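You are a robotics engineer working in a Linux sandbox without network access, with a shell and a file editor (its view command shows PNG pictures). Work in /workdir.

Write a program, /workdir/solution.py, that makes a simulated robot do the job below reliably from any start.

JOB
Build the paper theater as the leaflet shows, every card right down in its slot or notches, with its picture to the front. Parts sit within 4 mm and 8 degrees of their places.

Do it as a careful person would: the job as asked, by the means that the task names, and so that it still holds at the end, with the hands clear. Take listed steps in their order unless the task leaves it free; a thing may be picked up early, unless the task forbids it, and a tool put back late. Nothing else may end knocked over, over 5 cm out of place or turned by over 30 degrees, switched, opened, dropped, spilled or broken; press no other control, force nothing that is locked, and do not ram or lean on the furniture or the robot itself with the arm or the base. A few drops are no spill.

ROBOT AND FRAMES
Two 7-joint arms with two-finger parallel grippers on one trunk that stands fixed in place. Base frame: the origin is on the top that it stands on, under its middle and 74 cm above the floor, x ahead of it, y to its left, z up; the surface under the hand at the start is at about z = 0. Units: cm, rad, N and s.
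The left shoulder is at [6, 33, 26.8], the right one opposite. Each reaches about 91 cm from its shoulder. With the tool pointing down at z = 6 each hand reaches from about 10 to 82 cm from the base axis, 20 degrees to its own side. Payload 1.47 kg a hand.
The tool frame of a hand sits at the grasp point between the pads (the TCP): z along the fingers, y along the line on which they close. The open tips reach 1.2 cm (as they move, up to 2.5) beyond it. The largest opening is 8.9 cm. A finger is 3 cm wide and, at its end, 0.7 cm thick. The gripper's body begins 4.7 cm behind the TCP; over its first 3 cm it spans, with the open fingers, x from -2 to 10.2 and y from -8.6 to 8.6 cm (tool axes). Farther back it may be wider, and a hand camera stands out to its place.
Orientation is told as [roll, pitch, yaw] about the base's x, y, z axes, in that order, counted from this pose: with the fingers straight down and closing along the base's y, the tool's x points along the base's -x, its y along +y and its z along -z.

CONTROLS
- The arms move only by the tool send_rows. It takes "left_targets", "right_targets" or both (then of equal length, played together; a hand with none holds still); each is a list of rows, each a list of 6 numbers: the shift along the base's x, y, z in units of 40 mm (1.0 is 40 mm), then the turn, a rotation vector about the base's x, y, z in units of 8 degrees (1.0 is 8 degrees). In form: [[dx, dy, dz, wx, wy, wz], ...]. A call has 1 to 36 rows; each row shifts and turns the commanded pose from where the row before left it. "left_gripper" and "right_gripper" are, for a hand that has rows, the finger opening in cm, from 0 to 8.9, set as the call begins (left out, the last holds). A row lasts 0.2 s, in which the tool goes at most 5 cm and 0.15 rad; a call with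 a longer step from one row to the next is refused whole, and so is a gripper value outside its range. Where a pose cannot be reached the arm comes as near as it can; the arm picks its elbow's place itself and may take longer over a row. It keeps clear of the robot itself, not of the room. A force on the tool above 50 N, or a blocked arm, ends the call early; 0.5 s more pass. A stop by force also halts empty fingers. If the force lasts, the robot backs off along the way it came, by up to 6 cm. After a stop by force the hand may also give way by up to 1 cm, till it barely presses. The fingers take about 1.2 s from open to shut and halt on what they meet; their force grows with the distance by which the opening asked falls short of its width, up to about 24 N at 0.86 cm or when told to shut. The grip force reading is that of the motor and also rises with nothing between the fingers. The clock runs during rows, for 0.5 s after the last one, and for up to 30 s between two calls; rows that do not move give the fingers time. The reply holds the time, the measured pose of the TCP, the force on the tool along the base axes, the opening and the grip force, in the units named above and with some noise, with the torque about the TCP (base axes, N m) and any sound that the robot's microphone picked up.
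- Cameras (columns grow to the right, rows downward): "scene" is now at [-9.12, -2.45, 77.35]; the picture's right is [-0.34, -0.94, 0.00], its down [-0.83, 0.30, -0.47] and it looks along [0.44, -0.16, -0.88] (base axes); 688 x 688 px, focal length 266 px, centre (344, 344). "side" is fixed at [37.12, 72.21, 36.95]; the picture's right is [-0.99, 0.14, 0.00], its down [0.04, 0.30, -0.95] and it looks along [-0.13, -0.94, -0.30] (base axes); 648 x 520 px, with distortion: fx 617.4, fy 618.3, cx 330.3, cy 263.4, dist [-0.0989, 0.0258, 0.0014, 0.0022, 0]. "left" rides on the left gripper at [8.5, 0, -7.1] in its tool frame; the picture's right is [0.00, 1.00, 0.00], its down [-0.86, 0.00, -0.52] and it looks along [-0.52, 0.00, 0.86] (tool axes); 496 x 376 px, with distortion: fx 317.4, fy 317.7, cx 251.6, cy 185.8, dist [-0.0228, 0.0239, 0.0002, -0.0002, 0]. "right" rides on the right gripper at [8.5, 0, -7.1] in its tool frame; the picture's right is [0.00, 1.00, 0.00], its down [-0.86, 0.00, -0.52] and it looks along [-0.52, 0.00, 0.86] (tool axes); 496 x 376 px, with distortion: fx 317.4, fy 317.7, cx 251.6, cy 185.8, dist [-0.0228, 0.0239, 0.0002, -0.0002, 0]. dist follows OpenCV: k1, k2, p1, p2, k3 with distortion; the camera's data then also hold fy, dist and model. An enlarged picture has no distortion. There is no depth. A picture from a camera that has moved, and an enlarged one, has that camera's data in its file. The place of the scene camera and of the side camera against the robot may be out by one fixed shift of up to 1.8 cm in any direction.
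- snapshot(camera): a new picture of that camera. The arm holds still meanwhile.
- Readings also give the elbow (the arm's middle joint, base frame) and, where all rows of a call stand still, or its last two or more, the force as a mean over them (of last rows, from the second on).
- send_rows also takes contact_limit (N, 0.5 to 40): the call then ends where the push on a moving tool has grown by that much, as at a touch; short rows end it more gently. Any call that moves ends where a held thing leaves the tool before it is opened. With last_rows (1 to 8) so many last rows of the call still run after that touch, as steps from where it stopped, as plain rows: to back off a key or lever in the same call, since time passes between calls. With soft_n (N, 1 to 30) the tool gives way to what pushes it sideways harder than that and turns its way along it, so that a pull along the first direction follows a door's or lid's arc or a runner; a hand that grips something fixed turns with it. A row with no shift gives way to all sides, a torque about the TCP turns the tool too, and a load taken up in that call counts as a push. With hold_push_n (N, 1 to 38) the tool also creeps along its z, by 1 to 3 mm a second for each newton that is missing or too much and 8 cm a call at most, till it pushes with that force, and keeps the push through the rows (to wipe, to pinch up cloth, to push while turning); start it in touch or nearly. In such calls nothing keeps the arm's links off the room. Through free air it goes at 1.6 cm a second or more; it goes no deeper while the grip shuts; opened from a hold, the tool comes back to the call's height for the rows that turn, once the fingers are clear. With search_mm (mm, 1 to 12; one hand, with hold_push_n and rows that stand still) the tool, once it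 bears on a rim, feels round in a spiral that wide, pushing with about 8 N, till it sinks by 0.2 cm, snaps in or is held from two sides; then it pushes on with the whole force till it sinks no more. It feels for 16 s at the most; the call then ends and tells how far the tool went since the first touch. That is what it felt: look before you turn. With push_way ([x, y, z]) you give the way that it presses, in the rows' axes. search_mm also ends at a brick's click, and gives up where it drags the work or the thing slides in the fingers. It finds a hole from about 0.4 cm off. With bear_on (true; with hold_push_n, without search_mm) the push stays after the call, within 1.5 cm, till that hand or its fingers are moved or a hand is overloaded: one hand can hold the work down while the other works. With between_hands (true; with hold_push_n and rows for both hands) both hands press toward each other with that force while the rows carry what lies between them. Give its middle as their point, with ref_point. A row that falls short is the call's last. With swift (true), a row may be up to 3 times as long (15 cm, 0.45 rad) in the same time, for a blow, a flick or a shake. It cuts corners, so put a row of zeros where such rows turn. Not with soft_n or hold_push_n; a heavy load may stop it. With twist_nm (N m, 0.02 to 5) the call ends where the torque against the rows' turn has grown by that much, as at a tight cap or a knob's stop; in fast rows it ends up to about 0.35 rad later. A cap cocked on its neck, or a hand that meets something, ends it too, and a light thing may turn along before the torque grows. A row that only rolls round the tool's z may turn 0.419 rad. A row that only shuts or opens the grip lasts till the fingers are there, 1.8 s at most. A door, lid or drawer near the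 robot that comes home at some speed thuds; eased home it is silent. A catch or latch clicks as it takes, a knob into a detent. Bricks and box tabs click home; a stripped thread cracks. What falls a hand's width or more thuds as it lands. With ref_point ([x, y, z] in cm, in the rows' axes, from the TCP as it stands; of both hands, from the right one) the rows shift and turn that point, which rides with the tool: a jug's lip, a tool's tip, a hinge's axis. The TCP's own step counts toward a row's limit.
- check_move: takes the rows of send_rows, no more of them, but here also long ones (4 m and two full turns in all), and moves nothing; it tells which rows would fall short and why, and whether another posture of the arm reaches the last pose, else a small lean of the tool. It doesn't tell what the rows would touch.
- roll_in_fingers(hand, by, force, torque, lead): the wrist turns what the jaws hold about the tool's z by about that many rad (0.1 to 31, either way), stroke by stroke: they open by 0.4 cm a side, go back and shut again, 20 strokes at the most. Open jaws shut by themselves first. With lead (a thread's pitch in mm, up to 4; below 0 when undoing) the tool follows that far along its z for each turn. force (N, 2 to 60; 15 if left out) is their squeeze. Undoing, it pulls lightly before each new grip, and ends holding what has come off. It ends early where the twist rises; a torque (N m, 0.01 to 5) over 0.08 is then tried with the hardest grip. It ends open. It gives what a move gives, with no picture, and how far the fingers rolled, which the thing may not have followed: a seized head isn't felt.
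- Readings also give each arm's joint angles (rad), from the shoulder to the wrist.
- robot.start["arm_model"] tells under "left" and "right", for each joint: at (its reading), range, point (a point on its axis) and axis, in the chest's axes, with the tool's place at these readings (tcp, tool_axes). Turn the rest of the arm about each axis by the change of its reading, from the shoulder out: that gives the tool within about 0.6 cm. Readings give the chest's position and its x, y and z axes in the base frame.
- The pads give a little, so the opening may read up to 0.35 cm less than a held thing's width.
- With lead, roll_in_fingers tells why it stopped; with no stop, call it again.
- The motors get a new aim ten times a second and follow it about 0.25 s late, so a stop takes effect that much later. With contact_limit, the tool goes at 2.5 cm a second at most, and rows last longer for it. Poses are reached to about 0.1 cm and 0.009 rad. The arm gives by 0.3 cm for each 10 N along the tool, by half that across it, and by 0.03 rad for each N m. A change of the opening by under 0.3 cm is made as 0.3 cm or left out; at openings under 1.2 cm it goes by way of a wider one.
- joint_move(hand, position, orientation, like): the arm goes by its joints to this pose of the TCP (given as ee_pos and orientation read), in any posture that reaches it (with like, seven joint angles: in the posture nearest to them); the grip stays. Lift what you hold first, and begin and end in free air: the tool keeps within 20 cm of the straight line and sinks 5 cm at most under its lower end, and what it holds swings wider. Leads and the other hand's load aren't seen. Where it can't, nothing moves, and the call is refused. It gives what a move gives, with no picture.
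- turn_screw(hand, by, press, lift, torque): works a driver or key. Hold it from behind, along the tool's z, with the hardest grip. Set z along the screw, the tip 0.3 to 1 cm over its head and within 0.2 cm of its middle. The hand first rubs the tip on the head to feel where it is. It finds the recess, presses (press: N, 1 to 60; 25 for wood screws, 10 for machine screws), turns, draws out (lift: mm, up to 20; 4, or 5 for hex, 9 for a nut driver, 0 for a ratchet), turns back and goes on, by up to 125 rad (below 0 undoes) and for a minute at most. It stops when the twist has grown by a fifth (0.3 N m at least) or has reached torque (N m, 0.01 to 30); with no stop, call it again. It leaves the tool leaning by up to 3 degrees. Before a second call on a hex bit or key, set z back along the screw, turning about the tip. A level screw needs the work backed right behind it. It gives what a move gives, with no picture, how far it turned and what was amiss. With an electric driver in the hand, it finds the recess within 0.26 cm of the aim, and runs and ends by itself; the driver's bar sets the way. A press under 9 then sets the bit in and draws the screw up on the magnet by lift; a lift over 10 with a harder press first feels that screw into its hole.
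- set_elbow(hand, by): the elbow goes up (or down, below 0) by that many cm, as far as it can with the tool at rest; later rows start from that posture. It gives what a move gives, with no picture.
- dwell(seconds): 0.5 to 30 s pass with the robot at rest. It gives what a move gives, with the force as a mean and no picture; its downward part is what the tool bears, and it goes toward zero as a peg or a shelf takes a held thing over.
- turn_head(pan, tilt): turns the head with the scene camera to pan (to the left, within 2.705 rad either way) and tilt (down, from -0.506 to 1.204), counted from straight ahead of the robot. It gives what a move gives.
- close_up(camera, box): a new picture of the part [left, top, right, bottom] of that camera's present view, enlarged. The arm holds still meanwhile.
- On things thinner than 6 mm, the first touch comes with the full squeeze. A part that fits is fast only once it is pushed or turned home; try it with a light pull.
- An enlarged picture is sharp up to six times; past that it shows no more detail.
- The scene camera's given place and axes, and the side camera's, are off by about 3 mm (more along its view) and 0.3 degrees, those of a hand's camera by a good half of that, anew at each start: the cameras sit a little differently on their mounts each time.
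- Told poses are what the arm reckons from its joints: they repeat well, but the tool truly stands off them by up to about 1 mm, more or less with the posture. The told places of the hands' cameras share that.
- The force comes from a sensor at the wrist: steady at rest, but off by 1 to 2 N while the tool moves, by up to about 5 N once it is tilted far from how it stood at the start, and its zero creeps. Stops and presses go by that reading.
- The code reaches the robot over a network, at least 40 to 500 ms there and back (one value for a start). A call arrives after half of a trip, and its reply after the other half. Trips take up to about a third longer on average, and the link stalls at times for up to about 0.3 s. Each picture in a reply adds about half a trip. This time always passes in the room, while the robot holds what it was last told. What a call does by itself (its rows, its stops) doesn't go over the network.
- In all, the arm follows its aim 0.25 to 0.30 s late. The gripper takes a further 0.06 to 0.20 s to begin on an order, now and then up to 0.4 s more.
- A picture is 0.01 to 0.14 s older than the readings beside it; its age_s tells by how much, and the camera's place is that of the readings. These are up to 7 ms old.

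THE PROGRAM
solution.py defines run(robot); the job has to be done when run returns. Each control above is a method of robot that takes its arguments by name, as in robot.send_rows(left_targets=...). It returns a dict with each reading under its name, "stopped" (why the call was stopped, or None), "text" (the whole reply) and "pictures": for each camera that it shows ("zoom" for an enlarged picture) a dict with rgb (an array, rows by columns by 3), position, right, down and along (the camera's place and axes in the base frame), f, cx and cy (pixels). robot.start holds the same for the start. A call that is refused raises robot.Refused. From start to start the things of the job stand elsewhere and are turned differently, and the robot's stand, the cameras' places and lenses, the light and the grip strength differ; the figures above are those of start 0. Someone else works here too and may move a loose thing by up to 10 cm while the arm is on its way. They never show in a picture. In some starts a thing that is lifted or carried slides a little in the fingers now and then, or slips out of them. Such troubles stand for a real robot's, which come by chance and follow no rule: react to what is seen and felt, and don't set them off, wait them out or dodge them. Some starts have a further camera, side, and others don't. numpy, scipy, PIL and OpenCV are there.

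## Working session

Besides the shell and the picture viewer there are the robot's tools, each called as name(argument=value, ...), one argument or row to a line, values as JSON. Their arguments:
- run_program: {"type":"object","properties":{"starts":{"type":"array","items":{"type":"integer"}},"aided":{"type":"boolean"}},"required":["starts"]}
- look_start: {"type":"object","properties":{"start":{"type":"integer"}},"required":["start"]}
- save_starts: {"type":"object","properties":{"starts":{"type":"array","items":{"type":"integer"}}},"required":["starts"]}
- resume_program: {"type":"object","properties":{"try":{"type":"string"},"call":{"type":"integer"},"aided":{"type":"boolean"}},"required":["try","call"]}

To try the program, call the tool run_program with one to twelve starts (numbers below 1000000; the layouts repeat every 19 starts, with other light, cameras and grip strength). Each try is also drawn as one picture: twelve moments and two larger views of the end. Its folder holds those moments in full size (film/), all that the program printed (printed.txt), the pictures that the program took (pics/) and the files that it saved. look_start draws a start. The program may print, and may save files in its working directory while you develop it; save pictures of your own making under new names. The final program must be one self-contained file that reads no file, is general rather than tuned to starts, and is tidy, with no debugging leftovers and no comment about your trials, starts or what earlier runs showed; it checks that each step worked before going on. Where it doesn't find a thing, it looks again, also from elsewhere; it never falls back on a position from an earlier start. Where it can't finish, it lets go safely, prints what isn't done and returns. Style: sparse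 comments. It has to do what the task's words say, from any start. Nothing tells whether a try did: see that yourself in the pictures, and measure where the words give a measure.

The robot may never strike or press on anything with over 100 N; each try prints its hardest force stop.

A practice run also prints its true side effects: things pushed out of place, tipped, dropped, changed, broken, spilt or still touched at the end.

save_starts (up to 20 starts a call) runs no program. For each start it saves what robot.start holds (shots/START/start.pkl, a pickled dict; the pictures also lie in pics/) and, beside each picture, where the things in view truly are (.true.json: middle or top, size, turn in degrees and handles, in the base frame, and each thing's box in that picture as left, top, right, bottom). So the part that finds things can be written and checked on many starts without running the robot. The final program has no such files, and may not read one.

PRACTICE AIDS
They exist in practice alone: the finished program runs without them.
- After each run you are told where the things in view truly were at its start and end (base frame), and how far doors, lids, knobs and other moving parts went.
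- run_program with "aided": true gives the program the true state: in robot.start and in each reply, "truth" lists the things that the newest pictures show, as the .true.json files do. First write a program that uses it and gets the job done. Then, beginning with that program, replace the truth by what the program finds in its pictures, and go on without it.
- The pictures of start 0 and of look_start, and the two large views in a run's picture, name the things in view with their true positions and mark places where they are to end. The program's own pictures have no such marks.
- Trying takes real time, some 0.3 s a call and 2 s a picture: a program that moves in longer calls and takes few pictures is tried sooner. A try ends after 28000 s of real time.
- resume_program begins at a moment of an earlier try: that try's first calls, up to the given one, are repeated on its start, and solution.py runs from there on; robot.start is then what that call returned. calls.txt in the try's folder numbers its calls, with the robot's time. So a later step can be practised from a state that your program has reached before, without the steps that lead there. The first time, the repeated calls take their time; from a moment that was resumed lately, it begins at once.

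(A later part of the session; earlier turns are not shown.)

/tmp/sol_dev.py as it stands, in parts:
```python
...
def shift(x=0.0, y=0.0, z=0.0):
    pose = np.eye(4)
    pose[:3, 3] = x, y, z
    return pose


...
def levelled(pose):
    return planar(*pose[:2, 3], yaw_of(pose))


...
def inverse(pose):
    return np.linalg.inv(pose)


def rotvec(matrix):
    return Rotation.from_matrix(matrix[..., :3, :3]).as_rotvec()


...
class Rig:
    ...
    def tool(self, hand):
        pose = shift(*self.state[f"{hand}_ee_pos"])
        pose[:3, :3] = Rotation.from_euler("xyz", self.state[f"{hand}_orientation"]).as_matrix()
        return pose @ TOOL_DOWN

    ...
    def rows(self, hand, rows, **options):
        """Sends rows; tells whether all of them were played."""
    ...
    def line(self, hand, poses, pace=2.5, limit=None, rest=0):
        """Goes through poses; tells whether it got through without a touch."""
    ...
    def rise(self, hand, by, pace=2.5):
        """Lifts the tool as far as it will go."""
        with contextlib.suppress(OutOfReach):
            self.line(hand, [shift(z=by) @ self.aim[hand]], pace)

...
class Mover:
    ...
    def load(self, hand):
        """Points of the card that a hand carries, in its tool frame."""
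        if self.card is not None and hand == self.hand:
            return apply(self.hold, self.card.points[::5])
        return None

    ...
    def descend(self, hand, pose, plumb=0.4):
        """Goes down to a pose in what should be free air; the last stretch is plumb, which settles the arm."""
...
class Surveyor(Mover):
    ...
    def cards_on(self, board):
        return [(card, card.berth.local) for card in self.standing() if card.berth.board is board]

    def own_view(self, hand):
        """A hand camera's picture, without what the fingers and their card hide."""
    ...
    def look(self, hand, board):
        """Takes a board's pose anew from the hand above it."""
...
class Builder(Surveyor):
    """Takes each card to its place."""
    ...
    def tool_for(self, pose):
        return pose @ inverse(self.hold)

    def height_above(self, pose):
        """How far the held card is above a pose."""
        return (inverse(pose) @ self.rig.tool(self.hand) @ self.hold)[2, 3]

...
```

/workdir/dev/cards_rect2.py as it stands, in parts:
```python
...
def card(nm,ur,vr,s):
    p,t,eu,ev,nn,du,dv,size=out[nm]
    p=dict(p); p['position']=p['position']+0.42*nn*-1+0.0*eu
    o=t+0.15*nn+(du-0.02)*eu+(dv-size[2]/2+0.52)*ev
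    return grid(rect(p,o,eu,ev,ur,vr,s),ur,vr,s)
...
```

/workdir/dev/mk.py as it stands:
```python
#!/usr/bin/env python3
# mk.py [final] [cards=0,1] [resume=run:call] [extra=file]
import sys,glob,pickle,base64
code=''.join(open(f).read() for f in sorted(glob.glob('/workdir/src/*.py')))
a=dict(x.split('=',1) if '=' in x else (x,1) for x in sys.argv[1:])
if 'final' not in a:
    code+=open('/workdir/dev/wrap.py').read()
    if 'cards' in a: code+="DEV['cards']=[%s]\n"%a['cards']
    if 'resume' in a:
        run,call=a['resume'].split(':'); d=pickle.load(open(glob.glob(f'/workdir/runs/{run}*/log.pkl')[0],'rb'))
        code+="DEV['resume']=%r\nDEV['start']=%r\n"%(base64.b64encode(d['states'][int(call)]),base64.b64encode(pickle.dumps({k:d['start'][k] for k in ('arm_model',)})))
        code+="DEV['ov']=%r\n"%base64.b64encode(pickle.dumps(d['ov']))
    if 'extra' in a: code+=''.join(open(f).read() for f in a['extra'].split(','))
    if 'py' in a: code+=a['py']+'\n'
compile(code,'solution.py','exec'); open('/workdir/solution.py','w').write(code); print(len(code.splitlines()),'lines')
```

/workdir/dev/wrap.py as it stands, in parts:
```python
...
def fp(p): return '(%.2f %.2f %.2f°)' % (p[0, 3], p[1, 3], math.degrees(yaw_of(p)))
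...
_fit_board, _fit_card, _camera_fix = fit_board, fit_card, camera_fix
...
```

```bash
cd /workdir && cat src/b_arm.py
```

```text
# ---------------------------------------------------------------- the arms

TOOL_DOWN = np.diag([-1.0, 1, -1, 1])
TIP = 2.45

# Spheres (link, x, y, z, radius) round the right arm stretched upward, from its shoulder.
LINK_SPHERES = np.array([
    (0, 0, 0, -23, 5.5), (0, 0, 0, -17, 4.8), (0, 0, 0, -11, 4.8), (1, 0, 0, -5, 4.8), (1, 0, 0, 0, 5.3),
    (2, 0, 7, 0, 4.8), (2, 0, 7, 5.5, 4.6), (2, 0, 6.5, 11, 4.6), (2, 0, 0, 12, 4.8), (2, 0, 0, 17, 4.6),
    (3, 0, 0, 22, 4.8), (3, 2, 2, 26, 5), (3, 5.2, 2, 29.3, 5.2),
    (4, 5.2, -6.5, 29.3, 4.8), (4, -2.5, -6, 36.5, 4.8), (4, -2.5, 0, 37, 4.8), (4, -2.5, 0, 42.5, 4.6),
    (4, -2.5, 0, 48, 4.4), (5, -2.5, -1, 53, 4.2), (5, -2.5, -4, 58.5, 3.8), (5, -2.5, -3.5, 63.5, 4.2),
    (6, -2.5, 2, 63.5, 4.2), (6, -6.5, 1, 63.5, 4.2), (6, -10.1, 0, 62, 4.2), (6, -10.1, 0, 68, 4.2)])
HAND_SPHERES = np.array([
    (0, 0, -16, 4.3), (0, 2, -12, 3.6), (0, -2, -12, 3.6), (0, 2.6, -7, 3.1), (0, -2.6, -7, 3.1),
    (0, 4.5, -4.2, 1.6), (0, -4.5, -4.2, 1.6), (0, 0, -2.5, 2.7), (0, 0, 0.8, 2),
    (9.3, 0, -8.2, 2.2), (6, 0, -10.8, 1.5), (-4.4, 0, -10, 2.5)])
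MAST_SPHERES = np.array([(0, 0, 3.5, 5.5), (0, 0, 10.5, 3.5), (4, 0, 10.5, 2.4), (6, 1.2, 10.5, 1.5),
                         (6, -1.2, 10.5, 1.5), (-12, 0, 78, 9)]
                        + [(3.2 - 0.29 * z, 0, z, 2.8) for z in range(15, 72, 4)])


def other_hand(hand):
    return HANDS[1 - HANDS.index(hand)]


def hand_boxes(opening):
    """Boxes (x, x, y, y, z, z) round the gripper, in the tool frame."""
    gap = opening / 2
    sided = [(1.55, 0, 0.72, -1.6, TIP), (0.8, 0.7, 1.4, -1.9, 1.55), (1.4, 0.3, 1.7, -2.2, -1.6),
             (0.9, 1.2, 2.3, -2.8, -2.1), (1.4, 0.3, 2.0, -4.7, -2.2), (0.9, 1.8, 3.0, -4.2, -2.8),
             (0.65, 2.8, 5.25, -6, -3.45)]
    boxes = [(-x, x, *sorted((side * (gap + inner), side * (gap + outer))), back, front)
             for x, inner, outer, back, front in sided for side in (-1, 1)]
    return np.array(boxes + [(-2.2, 2.2, -5.1, 5.1, -5.7, -4.7), (-2.7, 2.7, -5.1, 5.1, -10, -5.7),
                             (-3.7, 3.7, -4.9, 4.9, -19, -10),
                             (-5.8, -3, -2, 2, -11.9, -8.2), (7.6, 11, -1.3, 1.3, -9.9, -6.5),
                             (3, 9, -0.6, 0.6, -12.8, -9)])


def knuckles(opening):
    return np.array([(0, side * (opening / 2 + 5.25), -4.7) for side in (-1, 1)])


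def box_distance(boxes, points):
    """The least distance from any of the points to any of the boxes; below 0 inside."""
    out = np.maximum(boxes[:, 0::2] - points[:, None], points[:, None] - boxes[:, 1::2])
    return (norm(np.maximum(out, 0)) + np.minimum(out.max(-1), 0)).min(initial=99.0)


def sphere_gap(a, b):
    """For each posture, the least gap between two sets of spheres (x, y, z, radius)."""
    p, q = a[..., :3], b[..., :3]
    distance = np.sqrt(np.abs((p * p).sum(-1)[..., None] + (q * q).sum(-1)[..., None, :] - 2 * p @ q.swapaxes(-1, -2)))
    return (distance - a[..., :, None, 3] - b[..., None, :, 3]).min((-1, -2))


class Kinematics:
    """One arm's joints, for many postures at a time."""

    def __init__(self, name, start):
        model = start["arm_model"][name]
        chest = shift(*start["chest position"])
        chest[:3, :3] = np.array(start["chest axes"]).T
        self.side = 1 if name == "left" else -1
        self.low, self.high = np.array(model["range"]).T
        points, axes, undo = [], [], chest
        for point, axis, angle in zip(np.array(model["point"]), np.array(model["axis"]), model["at"]):
            axis = axis / norm(axis)
            points.append(apply(undo, point))
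            axes.append(undo[:3, :3] @ axis)
            undo = undo @ shift(*point) @ turn(*(-angle * axis)) @ shift(*-point)
        self.points, self.axes = np.array(points), np.array(axes)
        self.skews = np.cross(np.eye(3), self.axes[:, None])
        tool = shift(*model["tcp"]) @ turn(*rotvec(np.array(model["tool_axes"]).T))
        self.tool = undo @ tool
        self.links = np.r_[LINK_SPHERES[:, 0].astype(int), [7] * len(HAND_SPHERES)]
        self.centres = np.vstack([self.points[0] + LINK_SPHERES[:, 1:4] * (1, -self.side, 1),
                                  apply(self.tool, HAND_SPHERES[:, :3])])
        self.radii = np.r_[LINK_SPHERES[:, 4], HAND_SPHERES[:, 3]]

    def frames(self, q):
        sin, cos = np.sin(q)[..., None, None], np.cos(q)[..., None, None]
        steps = np.tile(np.eye(4), (len(q), 7, 1, 1))
        steps[..., :3, :3] += sin * self.skews + (1 - cos) * (self.skews @ self.skews)
        steps[..., :3, 3] = self.points - (steps[..., :3, :3] @ self.points[..., None])[..., 0]
        frames = [np.tile(np.eye(4), (len(q), 1, 1))]
        for joint in range(7):
            frames.append(frames[-1] @ steps[:, joint])
        return np.stack(frames, 1)

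    def tool_poses(self, q):
        return self.frames(q)[:, 7] @ self.tool

    def spheres(self, q):
        frames = self.frames(q)[:, self.links]
        centres = (frames[..., :3, :3] @ self.centres[..., None])[..., 0] + frames[..., :3, 3]
        return np.concatenate([centres, np.broadcast_to(self.radii[:, None], (*centres.shape[:2], 1))], -1)

    def solve(self, q, pose, rounds, free=False):
        """Least-motion postures for a tool pose, which of them reach it, and how nimble they are."""
        for _ in range(rounds + 1):
            frames = self.frames(q)
            tool = frames[:, 7] @ self.tool
            error = np.hstack([(pose[:3, 3] - tool[:, :3, 3]) / 30,
                               rotvec(pose[:3, :3] @ tool[:, :3, :3].transpose(0, 2, 1))])
            axes = (frames[:, :7, :3, :3] @ self.axes[..., None])[..., 0]
            points = (frames[:, :7, :3, :3] @ self.points[..., None])[..., 0] + frames[:, :7, :3, 3]
            jacobian = np.concatenate([np.cross(axes, tool[:, None, :3, 3] - points) / 30, axes], -1)
            square = jacobian.transpose(0, 2, 1) @ jacobian
            step = (jacobian @ np.linalg.solve(square + 1e-3 * np.eye(6), error[..., None]))[..., 0]
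            q = q + step * np.minimum(1, 0.6 / (np.abs(step).max(1, keepdims=True) + 1e-9))
            if free:
                q[:, 0::2] = wrap(q[:, 0::2])
            q = np.clip(q, self.low + 0.02, self.high - 0.02)
        return q, norm(error) < 0.003, np.sqrt(np.abs(np.linalg.eigvalsh(square)[:, 0]))

    def seeds(self, pose):
        reach = pose[:3, 3] - 25 * pose[:3, 2] - self.points[0]
        bearing = -self.side * math.atan2(reach[1], reach[0])
        usual = [(wrap(bearing + swing), lean, -swing, 2.2, twist, 1.2)
                 for swing in np.linspace(-1.6, 1.6, 9) for lean, twist in ((-0.6, -0.3 * swing), (0.3, 0))]
        return np.array([(*seed, roll) for seed in usual for roll in (-1.5, 1.5)])

    def joint_room(self, q):
        return np.minimum(q - self.low, self.high - q).min(-1)


def short_of(value, wanted):
    return np.maximum(wanted - value, 0)


Station = namedtuple("Station", "cost low posture")
Landing = namedtuple("Landing", "cost berth release station")
Plan = namedtuple("Plan", "cost hand hold pick landing")
CRUISE = 19.5
WALL = 62
TOO_COSTLY = 40
DETOUR = 9
DEEPEST_TOUCH = -0.25
PARKED = np.array([-1.25, -0.55, 0, 1.95, 0, 1.74, 0])
RELEASE_OPENING = 0.8
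WIDE_OPEN = 8.8


def by_cost(option):
    return option.cost


def pick_opening(card):
    """Wide enough for a card that leans in its holder."""
    return 0.95 + 0.07 * card.height


def holding(grip, flip):
    """The card's pose in the frame of a tool that has this grip."""
    return inverse(shift(grip.u, 0, grip.z) @ turn(y=grip.lean) @ turn(z=flip) @ TOOL_DOWN @ shift(z=-TIP))


class Planner:
    """Chooses hands, grips and postures that keep clear of the robot and of what stands about."""

    def __init__(self, start, base, cards):
        self.arms = {hand: Kinematics(hand, start) for hand in HANDS}
        self.base, self.cards = base, cards
        self.random = np.random.default_rng(0)
        self.fixed = {hand: np.vstack([MAST_SPHERES, self.arms[other_hand(hand)].spheres(PARKED[None])[0] + (0, 0, 0, 2.2)])
                      for hand in HANDS}

    def leaflet_gap(self, spheres):
        """The leaflet leans back from somewhere behind the base."""
        base = self.base
        foot = 43.0
        if base.pose is not None:
            foot = max(foot, base.pose[0, 3] + np.abs(base.pose[0, :2]) @ base.half_size + 1)
        x, z, radius = spheres[..., 0], spheres[..., 2], spheres[..., 3]
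        return (np.maximum(0.81 * (foot - x) + 0.59 * z, z - 27) - radius).min(-1)

    def gaps(self, hand, q, carried=None, terrain=None):
        """The gaps of the arm and its load to the robot itself, to the room and to the table."""
        arm = self.arms[hand]
        spheres, links = arm.spheres(q), arm.links
        if carried is not None:
            tools = arm.tool_poses(q)
            load = carried @ tools[:, :3, :3].transpose(0, 2, 1) + tools[:, None, :3, 3]
            spheres = np.concatenate([spheres, np.pad(load, ((0, 0), (0, 0), (0, 1)))], 1)
            links = np.r_[links, [7] * len(carried)]
        body = np.minimum.reduce([sphere_gap(spheres[:, links >= 5], spheres[:, links <= 2]) - 1.3,
                                  sphere_gap(spheres[:, links == 7], spheres[:, (links == 3) | (links == 4)]),
                                  sphere_gap(spheres[:, links >= 2], self.fixed[hand])])
        bottoms, wrist = spheres[..., 2] - spheres[..., 3], (links >= 3) & (links <= 6)
        if terrain:
            room = (bottoms - terrain.around(spheres))[:, wrist].min(1)
        else:
            room = np.minimum(self.leaflet_gap(spheres), bottoms[:, wrist].min(1) - 15)
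        return body, np.minimum(room, (WALL - spheres[..., 0] - spheres[..., 3]).min(1)), bottoms[:, links == 7].min(1)

    def lacks(self, hand, paths, carried):
        """How much the three gaps fall short along paths of postures."""
        q = np.linspace(paths[:, :-1], paths[:, 1:], 12, axis=2)
        gaps = np.transpose(self.gaps(hand, q.reshape(-1, 7), carried))
        return short_of(gaps, (2, 1, 18)).reshape(len(paths), -1, 3)

    def detour(self, hand, straight, carried, allowed):
        """Bends a path by random changes of its inner postures, till it is clear."""
        arm, paths = self.arms[hand], straight[None]
        for spread in [0.5, 0.25, 0.1] + [1.2, 1.2, 0.6, 0.3, 0.15, 0.1] * 8:
            tries = paths[self.random.integers(len(paths), size=60)] if spread < 1 else np.tile(straight, (120, 1, 1))
            changes = self.random.normal(size=(len(tries), 2, 7)) + 1.5 * self.random.normal(size=(len(tries), 1, 7))
            changes *= self.random.random((len(tries), 1, 7)) < 0.5
            tries[:, 1:3] += spread * changes * (0.3, 0.5, 0.5, 0.5, 0.6, 0.6, 1.2)
            paths = np.vstack([paths, np.clip(tries, arm.low + 0.03, arm.high - 0.03)])
            lack = self.lacks(hand, paths, carried)
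            costs = 4 * lack.sum(2).mean(1) + 2 * lack.max(1).sum(1) + norm(np.diff(paths, axis=1)).sum(1)
            order = np.argsort(costs + 3 * (lack > allowed).any((1, 2)))
            paths = paths[order[:8]]
            if spread == 0.1 and (lack[order[0]] <= allowed).all():
                break
        return paths[0]

    def route(self, hand, start, goal, carried):
        """Postures through which the arm swings to a goal, clear of the robot and above all that stands about."""
        path = np.linspace(start, goal, 4)
        lack = self.lacks(hand, path[None], carried)[0]
        allowed = np.maximum(lack[0], lack[-1]) + 0.5
        path = path[[0, -1]] if (lack < np.minimum(allowed, (2, 9, 9))).all() else self.detour(hand, path, carried, allowed)
        for a, b in zip(path, path[1:]):
            first, middle, last = self.arms[hand].tool_poses(np.linspace(a, b, 3))[:, :3, 3]
            yield from np.linspace(a, b, 2 + int(math.sqrt(norm(middle - (first + last) / 2) / 16)))[1:]

    def station(self, hand, low, rise=0.0, terrain=None, onward=(), carried=None):
        """The best posture from which the tool goes straight down to a pose, and on through others."""
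        arm = self.arms[hand]
        lowest, reached, _ = arm.solve(arm.seeds(low), low, 18, free=True)
        cost = np.zeros(reached.sum())
        for poses in (onward, [shift(z=height) @ low for height in np.linspace(0, rise, 1 + math.ceil(rise / 5))]):
            q = lowest[reached]
            for pose in poses:
                if not (cost < 99).any():
                    return Station(99, low, None)
                q, there, nimble = arm.solve(q, pose, 3)
                body, room, _ = self.gaps(hand, q, carried, terrain)
                cost = np.maximum(cost, 99 * (~there | (body < 0) | (np.abs(q[:, 4]) > 2))
                                  + 0.6 * short_of(body, 4) ** 2 + 0.6 * short_of(room, 2) ** 2
                                  + 150 * short_of(arm.joint_room(q), 0.25) ** 2 + 200 * short_of(nimble, 0.2) ** 2
                                  + 0.15 * (q[:, 2] ** 2 + q[:, 4] ** 2))
        return Station(cost.min(), low, q[cost.argmin()])

    def best_station(self, hand, poses):
        station = min((self.station(hand, pose) for pose in poses), key=by_cost)
        if station.cost > TOO_COSTLY:
            raise OutOfReach(f"the {hand} hand does not reach a place to look from")
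        return station

    def show_stations(self, hand, load):
        """Stations in front of the boards at which either face of a held card is turned to the head camera."""
        side = self.arms[hand].side
        place = shift(15, 9 * side, 29) @ turn(z=deg(20) * side) @ turn(y=deg(30)) @ shift(z=short_of(11.5, load[:, 2].max()))
        stations = [self.station(hand, place @ turn(z=yaw) @ TOOL_DOWN) for yaw in (np.pi / 2, -np.pi / 2)]
        return [station for station in stations if station.cost < TOO_COSTLY]

    def view_station(self, hand, target, bearing):
        """A station from which a hand's camera looks at a point, slanting down along about this bearing."""
        best = Station(8, None, None)
        for cost, swerve, slant in ((0, 0, 15), (1, 25, 15), (1, -25, 15), (1.5, 0, 0), (3, 40, 10), (3, -40, 10)):
            pose = shift(*target) @ turn(z=bearing + deg(swerve)) @ turn(y=-deg(slant)) @ TOOL_DOWN @ shift(4.5, 0, -22.5)
            if cost < best.cost and pose[0, 3] > 6:
                station = self.station(hand, shift(z=short_of(pose[2, 3], CRUISE + 2)) @ pose, carried=knuckles(WIDE_OPEN))
                best = min(best, station._replace(cost=station.cost + cost), key=by_cost)
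        return best

    def card_gap(self, tool, opening, skip):
        """The gap of the gripper to the standing cards on its way down to a pose."""
        points = np.vstack([apply(card.berth.pose, card.points) for card in self.cards if card.berth and card is not skip])
        points = points[norm(points[:, :2] - tool[:2, 3]) < 20]
        boxes = hand_boxes(opening)
        return min(box_distance(boxes, apply(inverse(shift(z=up) @ tool), points))
                   for up in (0, 1, 2.5, 5, 8)) - HALF_THICK

    def card_station(self, card, hand, hold, pose, opening, wanted_gap, limit=TOO_COSTLY):
        """The station above the tool's pose for a card's pose; hold is the card's pose in the tool frame."""
        tool = pose @ inverse(hold)
        crowding = 20 * short_of(self.card_gap(tool, opening, card), wanted_gap) ** 2
        if crowding > limit:
            return Station(99, tool, None)
        station = self.station(hand, tool, max(CRUISE - pose[2, 3], 9))
        return station._replace(cost=station.cost + crowding)

    def landing(self, card, hand, hold, seats, rests, limit=TOO_COSTLY):
        """The best berth for a card held so: a seat, or else a rest in a holder, where it can be taken anew."""
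        best = Landing(limit, None, None, None)
        choices = ([(0, seat, release) for seat in seats for release in card.releases]
                   + [(DETOUR, rest, np.eye(4)) for rest in rests])
        for cost, berth, release in choices:
            pose = berth.pose @ release
            lowest = min(apply(pose @ inverse(hold), corners(box))[:, 2].min() for box in hand_boxes(RELEASE_OPENING))
            gap = self.card_gap(pose @ inverse(hold), RELEASE_OPENING, card)
            if cost < best.cost and lowest > berth.board.top + 0.05 and gap > DEEPEST_TOUCH:
                station = self.card_station(card, hand, hold, pose, RELEASE_OPENING, 0.3, best.cost - cost)
                best = min(best, Landing(cost + station.cost + release[2, 3], berth, release, station), key=by_cost)
        return best

    def press_plan(self, card, joints):
        """The hand, the card's pose in its frame and the station for pressing on a card's highest point."""
        options = []
        for hand in HANDS:
            for yaw in np.radians([0, 90, 180, 270]):
                hold = inverse(shift(card.crown, 0, card.height) @ turn(z=yaw) @ TOOL_DOWN @ shift(z=-TIP))
                station = self.card_station(card, hand, hold, card.berth.pose, 0, 0.5)
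                if station.cost < TOO_COSTLY:
                    options.append((station.cost + 0.3 * norm(station.posture - joints[hand]), hand, hold, station))
        if not options:
            raise Trouble("no hand reaches the card's top")
        return min(options, key=lambda option: option[0])[1:]

    def plan(self, card, failed):
        """The best way to take a card from its holder; ways like those that have failed count as worse."""
        places = [card.berth.pose[:3, 3], self.base.pose[:3, 3]]
        rests = [rest for rest in card.rests[::2] if rest.board is not card.berth.board]
        options = []
        for hand in HANDS:
            far = sum(short_of(55, norm(place - self.arms[hand].points[0])) for place in places)
            for grip in card.grips:
                for flip in (0, np.pi):
                    hold = holding(grip, flip)
                    doubt = sum(2 + 6 * np.allclose(plan.hold, hold) for plan in failed if plan.hand == hand)
                    camera_above = hold[0, 2] > -0.1
                    if camera_above:
                        options.append((0.03 * far + grip.cost + doubt, hand, hold))
        best = Plan(TOO_COSTLY, *[None] * 4)
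        for cost, hand, hold in sorted(options, key=lambda option: option[0]):
            if cost + 0.3 >= best.cost:
                break
            pick = self.card_station(card, hand, hold, card.berth.pose, pick_opening(card), 0.5, best.cost - cost)
            cost += pick.cost
            if cost < best.cost:
                landing = self.landing(card, hand, hold, card.seats, rests, best.cost - cost)
                if landing.berth:
                    best = Plan(cost + landing.cost, hand, hold, pick, landing)
        if best.hand is None:
            raise Trouble("no hand reaches both the card and its place")
        return best
```

```bash
cd /workdir && python3 - <<'E'
import pickle,numpy as np
d=pickle.load(open('runs/031_start5/log.pkl','rb'))
for n,name,k,r in d['log']:
    t=[x for x in r.get('truth',[]) if x['name'].startswith('cottage')]
    if 203<=n<=216: print(n,name,t and (t[0]['centre'],t[0]['tilt']), r['right_ee_pos'], r['right_orientation'], r['right_ft_force'], (r.get('stopped') or '')[:40], {a:b for a,b in k.items() if 'targets' not in a})
E
grep -n -E '^ *(36[89]|37[0-6])\b' runs/031_start5/calls.txt | cut -c1-150
```

```text
203 send_rows ([33.6, -1.0, 4.6], 0) [42.89, -0.83, 5.57] [0.0, 0.491, -0.524] [-0.8, 0.6, -0.3]  {'contact_limit': 8, 'soft_n': 1.5}
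204 send_rows ([33.6, -1.0, 4.6], 0) [42.93, -0.82, 8.63] [0.002, 0.491, -0.522] [-1.0, 0.3, -0.3]  {}
205 send_rows ([33.6, -1.0, 4.6], 0) [42.93, -0.86, 8.16] [0.0, 0.491, -0.522] [-0.9, 0.4, -0.2]  {'contact_limit': 5}
368:368 725.8 s send_rows
369:369 730.0 s send_rows
370:370 732.0 s send_rows
371:371 733.3 s send_rows
372:372 733.6 s snapshot
373:373 735.3 s send_rows
374:374 739.4 s send_rows
375:375 741.4 s send_rows
376:376 742.8 s send_rowsTraceback (most recent call last):
  File "<stdin>", line 5, in <module>
KeyError: 'right_ee_pos'
```

```bash
cd /workdir && python3 - <<'E'
import pickle,numpy as np
d=pickle.load(open('runs/031_start5/log.pkl','rb'))
for n,name,k,r in d['log']:
    t=[x for x in r.get('truth',[]) if x['name'].startswith('cottage')]
    if 206<=n<=216: print(n,name,t and (t[0]['centre'],t[0]['tilt']), r.get('right_ee_pos'), r.get('right_orientation'), r.get('right_ft_force'), r.get('right_ft_torque'), (r.get('stopped') or '')[:40], {a:b for a,b in k.items() if 'targets' not in a})
E
ls runs/031_start5/pics | sed -n '100,140p' | tr '\n' ' '
```

```text
206 snapshot ([33.6, -1.0, 4.6], 0) None None None None  {'camera': 'right'}
207 send_rows ([33.6, -1.0, 4.6], 0) [42.83, -0.94, 7.57] [0.0, 0.491, -0.522] [-1.1, 0.3, 0.2] [-0.04, -0.2, -0.02]  {}
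208 send_rows ([33.6, -1.0, 4.6], 0) [42.91, -0.89, 5.59] [0.002, 0.492, -0.524] [-0.6, 0.9, -0.2] [0.0, -0.1, -0.05]  {'contact_limit': 14}
209 send_rows ([33.6, -1.0, 4.6], 0) [42.95, -0.9, 8.55] [0.002, 0.49, -0.522] [-1.2, 0.4, 0.0] [-0.06, -0.21, -0.01]  {}
210 send_rows ([33.6, -1.0, 4.6], 0) [42.89, -0.8, 8.17] [-0.009, 0.487, -0.536] [-0.9, 0.5, 0.2] [-0.07, -0.17, 0.0]  {'contact_limit': 5}
211 snapshot ([33.6, -1.0, 4.6], 0) None None None None  {'camera': 'right'}
212 send_rows ([33.6, -1.0, 4.6], 0) [42.88, -0.8, 7.6] [-0.007, 0.485, -0.536] [-0.7, 0.3, 0.0] [-0.04, -0.13, 0.0]  {}
213 send_rows ([34.2, -1.4, 5.2], 19) [42.85, -0.82, 5.6] [-0.004, 0.485, -0.531] [-0.9, 0.2, -0.3] [-0.01, -0.12, 0.01]  {'contact_limit': 8}
214 send_rows ([34.2, -1.5, 5.2], 19) [42.88, -0.84, 8.57] [-0.004, 0.483, -0.531] [-0.9, 0.3, -0.4] [-0.04, -0.14, 0.0]  {}
215 send_rows ([34.2, -1.5, 5.2], 19) [42.91, -0.8, 8.16] [0.005, 0.489, -0.527] [-1.0, 0.5, -0.2] [-0.05, -0.16, 0.01]  {'contact_limit': 5}
216 snapshot ([34.2, -1.5, 5.2], 19) None None None None  {'camera': 'right'}
448_right.png 453_right.json 453_right.png 458_right.json 458_right.png 463_right.json 463_right.png 468_right.json 468_right.png 474_right.json 474_right.png 479_right.json 479_right.png 484_right.json 484_right.png 489_right.json 489_right.png 494_right.json 494_right.png 499_right.json 499_right.png 505_right.json 505_right.png 510_right.json 510_right.png 515_right.json 515_right.png 520_right.json 520_right.png 525_right.json 525_right.png 530_right.json 530_right.png 545_right.json 545_right.png 553_zoom.json 553_zoom.png 
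```

```bash
cd /workdir && python3 - <<'E'
import pickle,glob,cv2,numpy as np
d=pickle.load(open('runs/031_start5/log.pkl','rb'))
ns=[n for n,name,k,r in d['log'] if r.get('pictures')]
fs=sorted(glob.glob('runs/031_start5/pics/*.png'))
m=dict(zip(ns,fs)); print(len(ns),len(fs),m[211],m[216])
a=[cv2.imread(m[211]),cv2.imread(m[216])]
z=cv2.resize(cv2.imread(fs[-1]),(376,376))
cv2.imwrite('/tmp/a.png',np.hstack(a+[z]))
E
```

```text
68 68 runs/031_start5/pics/421_right.png runs/031_start5/pics/427_right.png
```

View /tmp/a.png

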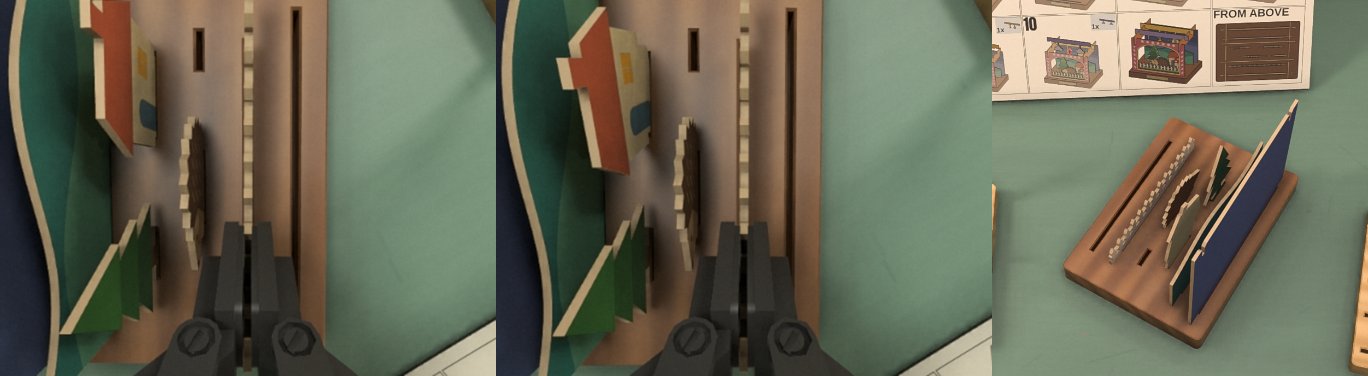

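```bash
cd /workdir && cat src/c_vision2.py
```

```text
# ---------------------------------------------------------------- finding a fallen card

SLOT_KIND, HIDING_KIND = 4, 5
CELL = 0.35
IN_PLANE = np.array([1, 0.1, 1, 0.1, 1, 0.1])
GRID = np.array([144, 144, 60])


def sight_lines(view):
    """Unit vectors along every second pixel's line of sight."""
    rows, columns = np.mgrid[:view.rgb.shape[0]:2, :view.rgb.shape[1]:2]
    flat = (np.stack([columns, rows], -1) - view.centre) / view.focal
    flat = cv2.undistortPoints(flat.reshape(-1, 1, 2), np.eye(3), np.array(view.lens, float)).reshape(flat.shape)
    lines = np.insert(flat, 2, 1, axis=-1) @ view.pose[:3, :3].T
    return (lines / norm(lines)[..., None]).astype(np.float32)


def over_slots(board, local, half_width):
    return np.any([(np.abs(local[..., 0] - u) < half + half_width - MOUTH) & (np.abs(local[..., 1] - v) < half_width)
                   for u, v, half in board.slots], 0)


def known_hits(eye, lines, boards, cards, spheres):
    """For the table (kind 0), each board (1 to 3) and all else that is known: how far lines of sight go to it."""
    yield 0, -eye[2] / np.minimum(lines[..., 2], -1e-3)
    for kind, board in enumerate(boards, 1):
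        local, origin = lines @ board.pose[:3, :3] + 1e-9, apply(inverse(board.pose), eye)
        box = np.array([(-board.half_size[0], -board.half_size[1], 0), (*board.half_size, board.top)])
        ends = (box - origin)[:, None, None] / local
        near, far = ends.min(0).max(-1), ends.max(0).min(-1)
        reach = np.where(near < far, near, np.inf)
        yield kind, reach
        yield SLOT_KIND, np.where(over_slots(board, origin + near[..., None] * local, MOUTH), reach - 0.01, np.inf)
    for card in cards:
        local, origin = lines @ card.berth.pose[:3, :3] + 1e-9, apply(inverse(card.berth.pose), eye)
        widened = cv2.dilate(np.pad(card.mask, 5), np.ones((5, 5)))
        for side in np.linspace(-1, 1, 5) * (0.25 + 0.02 * card.height):
            reach = (side - origin[1]) / local[..., 1]
            pixels = ((origin + reach[..., None] * local)[..., ::2] * 10 + (105, 5)).astype(np.float32)
            yield HIDING_KIND, np.where(cv2.remap(widened, pixels, None, cv2.INTER_NEAREST) & (reach > 0), reach, np.inf)
    for *centre, radius in spheres[norm(spheres[:, :3] - eye) > spheres[:, 3] + 3]:
        along = lines @ (centre - eye)
        inside = radius ** 2 + along ** 2 - norm(centre - eye) ** 2
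        yield HIDING_KIND, np.where((inside > 0) & (along > 0), along - np.sqrt(np.abs(inside)), np.inf)


def grown(mask, size):
    return cv2.dilate(mask.astype(np.uint8), np.ones((size, size))) > 0


class Sighting:
    """A view compared with the known scene, at half its resolution."""

    def __init__(self, view, boards, cards, spheres, middle):
        self.view, eye, lines = view, view.pose[:3, 3], sight_lines(view)
        self.depth = np.where(view.clear[::2, ::2], np.inf, 0).astype(np.float32)
        self.kinds = np.full(self.depth.shape, HIDING_KIND, np.uint8)
        for kind, reach in known_hits(eye, lines, boards, cards, spheres):
            self.kinds[reach < self.depth] = kind
            self.depth = np.minimum(self.depth, reach, dtype=np.float32)
        colours = np.log(cv2.GaussianBlur(view.rgb, (0, 0), 0.8) + 8)
        self.strange = self.strangeness(colours[::2, ::2], norm((eye + lines * self.depth[..., None] - middle)[..., :2]) < 26)
        slope = np.hypot(*(norm(cv2.Sobel(colours, -1, *way)) for way in ((1, 0), (0, 1)))) / 8
        slope = cv2.dilate(slope, np.ones((5, 5)))[::2, ::2]
        self.plain = (cv2.morphologyEx(self.kinds, cv2.MORPH_GRADIENT, np.ones((3, 3))) == 0) & (self.kinds < SLOT_KIND)
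        self.edgy = np.tanh((slope - 1.5 * np.median(slope) - 0.02) / 0.06) * ~grown(~self.plain, 3)

    def strangeness(self, colours, near):
        """From -1 where the table's, a board's or a slot's own colour shows to 1 where it does not; 0 if unknown."""
        shade = colours.mean(-1)
        tint = colours - shade[..., None]
        strange, judged = np.ones(shade.shape, np.float32), np.zeros(shade.shape, bool)
        for kind in range(SLOT_KIND):
            region = self.kinds == kind
            sample = near & ~grown(~region, 3)
            if sample.sum() < 80:
                continue
            light = shade - np.median(shade[sample])
            terms = np.stack([np.ones_like(light), np.clip(light, -1.2, 0.3)], -1)
            off = norm(tint - np.median(tint[sample], axis=0))
            for _ in range(3):
                alike = sample & (off < 2.5 * np.median(off[sample]))
                usual = np.linalg.solve(terms[alike].T @ terms[alike] + np.diag([0, 3.0]), terms[alike].T @ tint[alike])
                off = norm(tint - terms @ usual)
            odd = np.clip(off / (1.6 * np.median(off[sample]) + 0.015 + 0.05 * short_of(light, -0.3)) - 1.8, -1, 1)
            odd = np.maximum(odd, np.clip((np.abs(light) - 0.6) / 0.3, -1, 0.3 if kind else -1))
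            around = grown(region, 5)
            if kind:
                slots = around & (self.kinds == SLOT_KIND)
                odd[slots] = np.clip((cv2.erode(light, np.ones((3, 3))) + 0.45) / 0.2, -1, 1)[slots]
                region |= slots
            strange[around] = np.minimum(strange, odd)[around]
            judged |= region
        rims = grown(self.kinds == 0, 3) & grown((self.kinds > 0) & (self.kinds < SLOT_KIND), 3)
        return np.where(rims, np.minimum(strange, 0), strange) * judged

    def shows_things_at(self, points):
        things = grown(~grown(self.strange < 0.3, 3), 7)
        return self.at(points, things)[1] > 0

    def at(self, points, *maps):
        """Which of a grid of points are in front of the known scene, and the maps' values there."""
        pixels = (self.view.project(points) / 2).astype(np.float32)
        depth, *values = (cv2.remap(np.float32(one), pixels, None, cv2.INTER_NEAREST) for one in (self.depth, *maps))
        return norm(points - self.view.pose[:3, 3]) < depth + 0.4, *values


def spread_over(points, count):
    return points[np.linspace(0, len(points) - 1, count).astype(int)]


class Hunt:
    """The search for a card round a place: its sightings vote in a grid for what is inside, outside and on it."""

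    def __init__(self, card, middle, boards, overview):
        self.card, self.middle, self.boards, self.sightings = card, middle, boards, []
        self.centre = card.centre
        self.corner = np.r_[np.subtract(middle[:2], GRID[:2] * CELL / 2), -2 * CELL]
        self.cells = (np.indices(GRID, np.float32).reshape(3, -1, GRID[2]).transpose(1, 2, 0) + 0.5) * CELL + self.corner
        self.votes = np.zeros((3, *self.cells.shape[:2]), np.float32)
        self.free = ~overview.shows_things_at(self.cells)
        self.solid = self.cells[..., 2] < -CELL / 2
        for board in boards:
            local = apply(inverse(board.pose), self.cells)
            self.solid |= ((np.abs(local[..., :2]) < np.subtract(board.half_size, 0.3)).all(-1)
                           & (local[..., 2] < board.top - 0.3) & ~over_slots(board, local, 0.55))
        rim, outward = outline_samples(card.loops, 0.2)
        ring = upright(rim + 0.6 * outward)
        ring = ring[norm(ring[:, None] - upright(rim)).min(1) > 0.5]
        self.probes = np.vstack([spread_over(points, 60) for points in (card.inside, ring, upright(rim))]) - self.centre

    def add(self, sighting):
        self.sightings.append(sighting)
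        strange = sighting.strange
        if self.card.is_like_wood:
            strange = np.where((sighting.kinds > 0) & (sighting.kinds < SLOT_KIND), np.maximum(strange, 0.15 * strange), strange)
        in_sight, strange, edgy = sighting.at(self.cells, strange, sighting.edgy)
        self.votes += (in_sight & self.free) * np.array([strange, -np.maximum(strange, 0) - 0.7 * np.maximum(edgy, 0), edgy])

    def guesses(self, random, count):
        """Poses of the card's middle: anyhow where the votes are, flat on any top, and along the slots."""
        poses = np.tile(np.eye(4), (3, count, 1, 1))
        anyhow, flat, slotted = poses
        inside = (self.votes[0] * ~self.solid).reshape(GRID)
        weights = np.maximum(inside - np.maximum(uniform_filter(inside, 21), 0), 0.01).ravel().astype(float) ** 3
        a, b, c = self.cells.reshape(-1, 3)[random.choice(len(weights), (3, count), p=weights / weights.sum())]
        normal = np.cross(b - a, c - a) + random.normal(size=(count, 3))
        across = np.cross(normal, random.normal(size=(count, 3)))
        for column, axis in enumerate((across, normal, np.cross(across, normal))):
            anyhow[:, :3, column] = axis / norm(axis)[:, None]
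        anyhow[:, :3, 3] = a - (anyhow[:, :3, :3] @ self.probes[random.integers(60, size=count), :, None])[..., 0]
        angles = np.stack([random.choice([-1, 1], count) * np.pi / 2, random.uniform(-np.pi, np.pi, count)], 1)
        flat[:, :3, :3] = Rotation.from_euler("xz", angles).as_matrix()
        flat[:, :3, 3] = anyhow[:, :3, 3]
        flat[count // 2:, :2, 3] = self.corner[:2] + CELL * GRID[:2] * random.uniform(0.15, 0.85, (count - count // 2, 2))
        flat[:, 2, 3] = top_under(self.boards, flat[:, :3, 3]) + HALF_THICK
        slots = np.array([board.pose @ shift(u, v, board.top - 1.4) for board in self.boards for u, v, _ in board.slots])
        angles = np.stack([random.uniform(-np.pi, np.pi, count) * random.integers(2, size=count),
                           random.integers(2, size=count) * np.pi], 1)
        slotted[:, :3, :3] = Rotation.from_euler("yz", angles).as_matrix()
        slotted[:, 0, 3] = random.uniform(-9, 9, count)
        slotted[:, 2, 3] = -(slotted[:, 2, :3] @ self.probes[120:].T).min(1)
        slotted[:] = slots[random.integers(len(slots), size=count)] @ slotted
        return poses

    def scores(self, votes, poses):
        poses = (shift(*-self.corner) @ poses).astype(np.float32) / CELL
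        cells = poses[:, :3, :3] @ np.float32(self.probes.T) + poses[:, :3, 3:]
        x, y, z = (np.clip(cells[:, axis].astype(np.int32), 0, GRID[axis] - 1) for axis in range(3))
        return votes[np.repeat([0, 1, 2], 60), x, y, z].sum(1) / 60

    def candidates(self):
        """The best guesses of each sort climb the votes by random steps; yields those that end unlike each other."""
        random = np.random.default_rng(len(self.sightings))
        sharp = self.votes / len(self.sightings)
        sharp[0] -= 2 * self.solid + 0.008 * norm(self.cells[..., :2] - self.middle[:2])
        sharp = np.pad(sharp.reshape(3, *GRID)[:, 1:-1, 1:-1, :-1], ((0, 0), (1, 1), (1, 1), (0, 1)), constant_values=-0.3)
        soft = gaussian_filter(sharp, (0, 0.9, 0.9, 0.9))
        arms = np.sqrt(np.sum(self.probes ** 2, 1).mean() - np.mean(self.probes ** 2, 0)) + 0.5
        for poses, freedom in zip(self.guesses(random, 50000), (np.ones(6), IN_PLANE, IN_PLANE)):
            scores = np.concatenate([self.scores(soft, part) for part in np.array_split(poses, 12)])
            for votes, kept, rounds, step in ((soft, 2000, 20, 0.7), (soft, 400, 40, 0.4), (sharp, 80, 100, 0.2)):
                poses = poses[self.unlike(poses, scores, kept, 0.6 + step)]
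                scores = self.scores(votes, poses)
                for _ in range(rounds):
                    moves = random.normal(size=(len(poses), 6)) * random.integers(2, size=(len(poses), 6)) * step * freedom
                    steps = np.tile(np.eye(4), (len(poses), 1, 1))
                    steps[:, :3, :3], steps[:, :3, 3] = Rotation.from_rotvec(moves[:, 3:] / arms).as_matrix(), moves[:, :3]
                    tried = poses @ steps
                    new = self.scores(votes, tried)
                    poses[new > scores], scores = tried[new > scores], np.maximum(new, scores)
            for best in {*self.unlike(poses, scores, 6, 0.8), *self.unlike(poses, scores, 10, 3)}:
                yield poses[best] @ shift(*-self.centre), scores[best]

    def unlike(self, poses, scores, count, apart):
        """The best poses, without those that are close to a better one."""
        order = np.argsort(-scores)[:4 * count + 200]
        marks = (poses[order, :3] @ np.insert(self.probes[120::15], 3, 1, axis=1).T).reshape(len(order), -1)
        pairs = KDTree(marks).query_pairs(2 * apart, output_type="ndarray")
        return np.delete(order, pairs.max(1))[:count]

    def fitted(self, pose, prior):
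        """Fits the card's edges in all the sightings at once."""
        middle = CARD_PLANE @ shift(self.centre[0], self.centre[2])
        plane, total = pose @ middle, np.zeros(6)
        for reach in (0.7, 0.5, 0.35, 0.25, 0.18):
            rows, offs, shown, telling = [np.zeros((0, 6))], [[]], [np.zeros(0, bool)], [[]]
            for sighting in self.sightings:
                eye = sighting.view.eye(plane)
                edges = card_edges(self.card, sighting.view.eye(plane @ inverse(middle) @ CARD_PLANE))
                edges = edges._replace(points=edges.points - (self.centre[0], self.centre[2], 0))
                edges = chosen(edges, sighting.at(apply(plane, edges.points[None]))[0][0])
                if abs(eye[2]) > 0.2 * norm(eye) and len(edges.points):
                    seen, off, shows = nearest_edges(sighting.view, plane, edges, None, reach)
                    lever = levers(seen, eye)
                    rows.append(lever / norm(lever[:, :3])[:, None])
                    offs.append(off / norm(lever[:, :3]))
                    shown.append(shows)
                    near_face = seen.points[:, 2] * eye[2] > 0
                    telling.append(near_face * sighting.at(apply(plane, seen.points[None]), sighting.plain)[1][0] if len(off) else [])
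            rows, offs, shown = np.vstack(rows), np.concatenate(offs), np.concatenate(shown)
            move = robust_solve(rows[shown], offs[shown], 0.3 * reach, prior, total)
            total += move
            plane = plane @ nudge(move)
        telling = np.concatenate(telling)
        good = telling @ (shown & (np.abs(offs - rows @ move) < 0.09))
        return Fit(plane @ inverse(middle), good / (telling.sum() + 25), good)

    def fits(self):
        """The candidates, fitted freely and, where they lie low, flat on what is under them, with their ranks."""
        for guess, score in self.candidates():
            pose, quality, _ = self.fitted(guess, (0.5, 0.5, 0.5, 0.1, 0.1, 0.1))
            yield quality + score / 3, pose
            centre, normal = apply(pose, self.centre), pose[:3, 1] * np.sign(pose[2, 1])
            level = top_under(self.boards, centre) + HALF_THICK
            if normal[2] > 0.85 and abs(centre[2] - level) < 1.2:
                righting = np.cross(normal, (0, 0, 1)) / np.sinc(math.acos(min(normal[2], 1)) / np.pi)
                flat = shift(*centre[:2], level) @ turn(*righting) @ shift(*-centre) @ pose
                pose, quality, _ = self.fitted(flat, (0.5, 0.5, 1e-4, 1e-5, 1e-5, 0.1))
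                if top_under(self.boards, apply(pose, self.card.inside)).max() < level:
                    yield quality + score / 3 + 0.08, pose

    def unsteadiness(self, pose, props):
        """From 0 to 1, by how far the card's middle lies outside of the places where something bears it."""
        points = apply(pose, self.card.points)
        borne = np.minimum(points[:, 2] - top_under(self.boards, points), props.query(points)[0] - 0.2) < 0.55
        if not borne.any():
            return 1
        hull = cv2.convexHull(np.float32(points[borne, :2]))
        return np.clip(-cv2.pointPolygonTest(hull, apply(pose, self.centre)[:2].tolist(), True) - 0.8, 0, 1)

    def verdict(self, standing, doubted):
        """The likeliest pose, its rank and its lead; an unsteady pose, or one that came to nothing, ranks lower."""
        props = KDTree(np.vstack([(0, 0, 0)] + [apply(card.berth.pose, card.points) for card in standing]))
        ranked = [(rank - 0.2 * self.unsteadiness(pose, props) - 0.08 * sum(self.card.mismatch(pose, other) < 0.3 for other in doubted), pose)
                  for rank, pose in self.fits()]
        rank, pose = max(ranked, key=lambda item: item[0])
        rival = max([other_rank for other_rank, other in ranked if self.card.mismatch(pose, other) > 1.5], default=0)
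        return pose, rank, rank - rival


def top_under(boards, points):
    """The height of the board or table under points."""
    return np.max([board.top * (np.abs(apply(inverse(board.pose), points)[..., :2]) < board.half_size).all(-1)
                   for board in boards], 0)
```

```bash
cd /workdir && cat > dev/x_soft.py <<'E'

_feed = Builder.feed_in
def sweep(self, berth, goal, early):
    hand, rim = self.hand, berth.depth - early
    release = inverse(berth.pose) @ goal
    for dx, dy in OFFS:
        self.descend(hand, self.tool_for(berth.pose @ release @ shift(dx, dy, rim + 1.2)))
        view = self.own_view(hand); fit = _fit_board(view, berth.board, berth.board.pose, self.cards_on(berth.board), 0); berth.board.pose = levelled(fit.pose)
        g = berth.pose @ release
        ok = self.rig.line(hand, [self.tool_for(g @ shift(dx, dy, rim + 0.6)), self.tool_for(g @ shift(dx, dy, 0.15))], 0.12, 4)
        t = PX.t
        if not ok:
            try: self.rig.rows(hand, [np.zeros(6)] * 2, hold_push_n=8, search_mm=4, push_way=(-g[:3, 2]).tolist())
            except Trouble as e: print(e)
            e = inverse(g) @ self.rig.tool(hand) @ self.hold
            print('  X %s d %+.2f %+.2f at' % (self.card.name, dx, dy), np.round(e[:3, 3], 2), np.round(rotvec(e) * 1000), 'F', np.round(g[:3, :3].T @ self.rig.state[hand + '_ft_force'], 1), fp(berth.board.pose), 't%.0f' % (PX.t - t))
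            print('     ', [l for l in self.rig.state['text'].split('\n') if ':' not in l[:28] and 'joints allow' not in l], self.rig.state['stopped'])
            self.rig.aim[hand] = self.rig.tool(hand)
        self.rig.rise(hand, rim + 1.6 - self.height_above(g), 0.5)
    self.descend(hand, self.tool_for(berth.pose @ release @ shift(0, 0, rim + 1.2)))
    self.look(hand, berth.board)
    return _feed(self, berth, berth.pose @ release, early)
Builder.feed_in = sweep
OFFS = [(0, -0.16), (0, 0.28), (0, -0.28), (0.35, 0), (-0.35, 0.2), (0, 0.4)]
E
python3 dev/mk.py cards=4,5,6 resume=030_start5:161 extra=dev/x_soft.py
```

```text
2505 lines
```

resume_program(
  try="030_start5",
  call=161,
  aided=true,
)

```text
start 5: the program ran to its end; ended at 845 s after 192 calls; force stops 0; side effects: none; picture: runs/032_start5/film.png
truly, at the start (base frame, cm): theater base middle [37.6, -0.9, 1.1], turned 150.0 degrees; night sky card middle [35.6, -30.6, 7.5], turned -103.0 degrees; hill card middle [36.0, 27.6, 4.3], turned -88.0 degrees; pine tree card middle [27.2, -34.0, 5.2], turned -103.0 degrees; cottage card middle [29.0, 23.4, 4.4], turned -88.0 degrees; hedgehog card middle [29.3, -24.7, 3.2], turned -103.0 degrees; toadstool card middle [28.7, 32.3, 3.6], turned -88.0 degrees; fence card middle [21.3, -27.3, 2.4], turned -103.0 degrees; stage arch middle [39.9, 27.7, 7.5], turned -88.0 degrees; notched rail middle [25.3, 27.2, 2.2], turned -88.0 degrees; notched rail middle [24.8, -28.1, 2.2], turned -103.0 degrees; moon hanger middle [31.8, -29.7, 4.0], turned -103.0 degrees; cloud hanger middle [32.4, 27.5, 3.3], turned -88.0 degrees; black dauber middle [45.3, 43.5, 3.9], turned -105.0 degrees; pink dauber middle [45.3, 50.5,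 3.9], turned -65.0 degrees; mini mister middle [38.3, 43.5, 4.1], turned -90.0 degrees
truly, at the end (base frame, cm): theater base middle [36.6, -2.4, 1.1], turned 150.0 degrees; night sky card middle [33.6, -7.5, 7.7], turned 150.0 degrees; hill card middle [34.8, -5.5, 4.5], turned 150.0 degrees; pine tree card middle [40.0, -5.7, 5.3], turned 150.0 degrees; cottage card middle [33.1, -1.7, 4.6], turned 150.0 degrees; hedgehog card middle [38.3, -2.0, 3.4], turned 150.0 degrees; toadstool card middle [32.4, 1.5, 3.8], turned 150.0 degrees; fence card middle [38.5, 0.7, 2.6], turned 150.0 degrees; stage arch middle [39.9, 27.7, 7.5], turned -88.0 degrees; notched rail middle [25.2, 27.2, 2.2], turned -88.0 degrees; notched rail middle [24.8, -28.1, 2.2], turned -103.0 degrees; moon hanger middle [31.8, -29.8, 4.0], turned -103.0 degrees; cloud hanger middle [32.4, 27.5, 3.3], turned -88.0 degrees; dauber cap middle [24.3, 57.5, 1.0], turned 90.0 degrees; dauber cap middle [24.3, 50.5, 1.0], turned 90.0 degrees; heart page middle [13.8, -75.3, 1.5], turned -88.0 degrees
TRUTH bad=5: night 0.04 -0.08 0.00 y0 t0 | hill 0.00 -0.02 0 END t845 calls 192 pics 44 cpu 10
```

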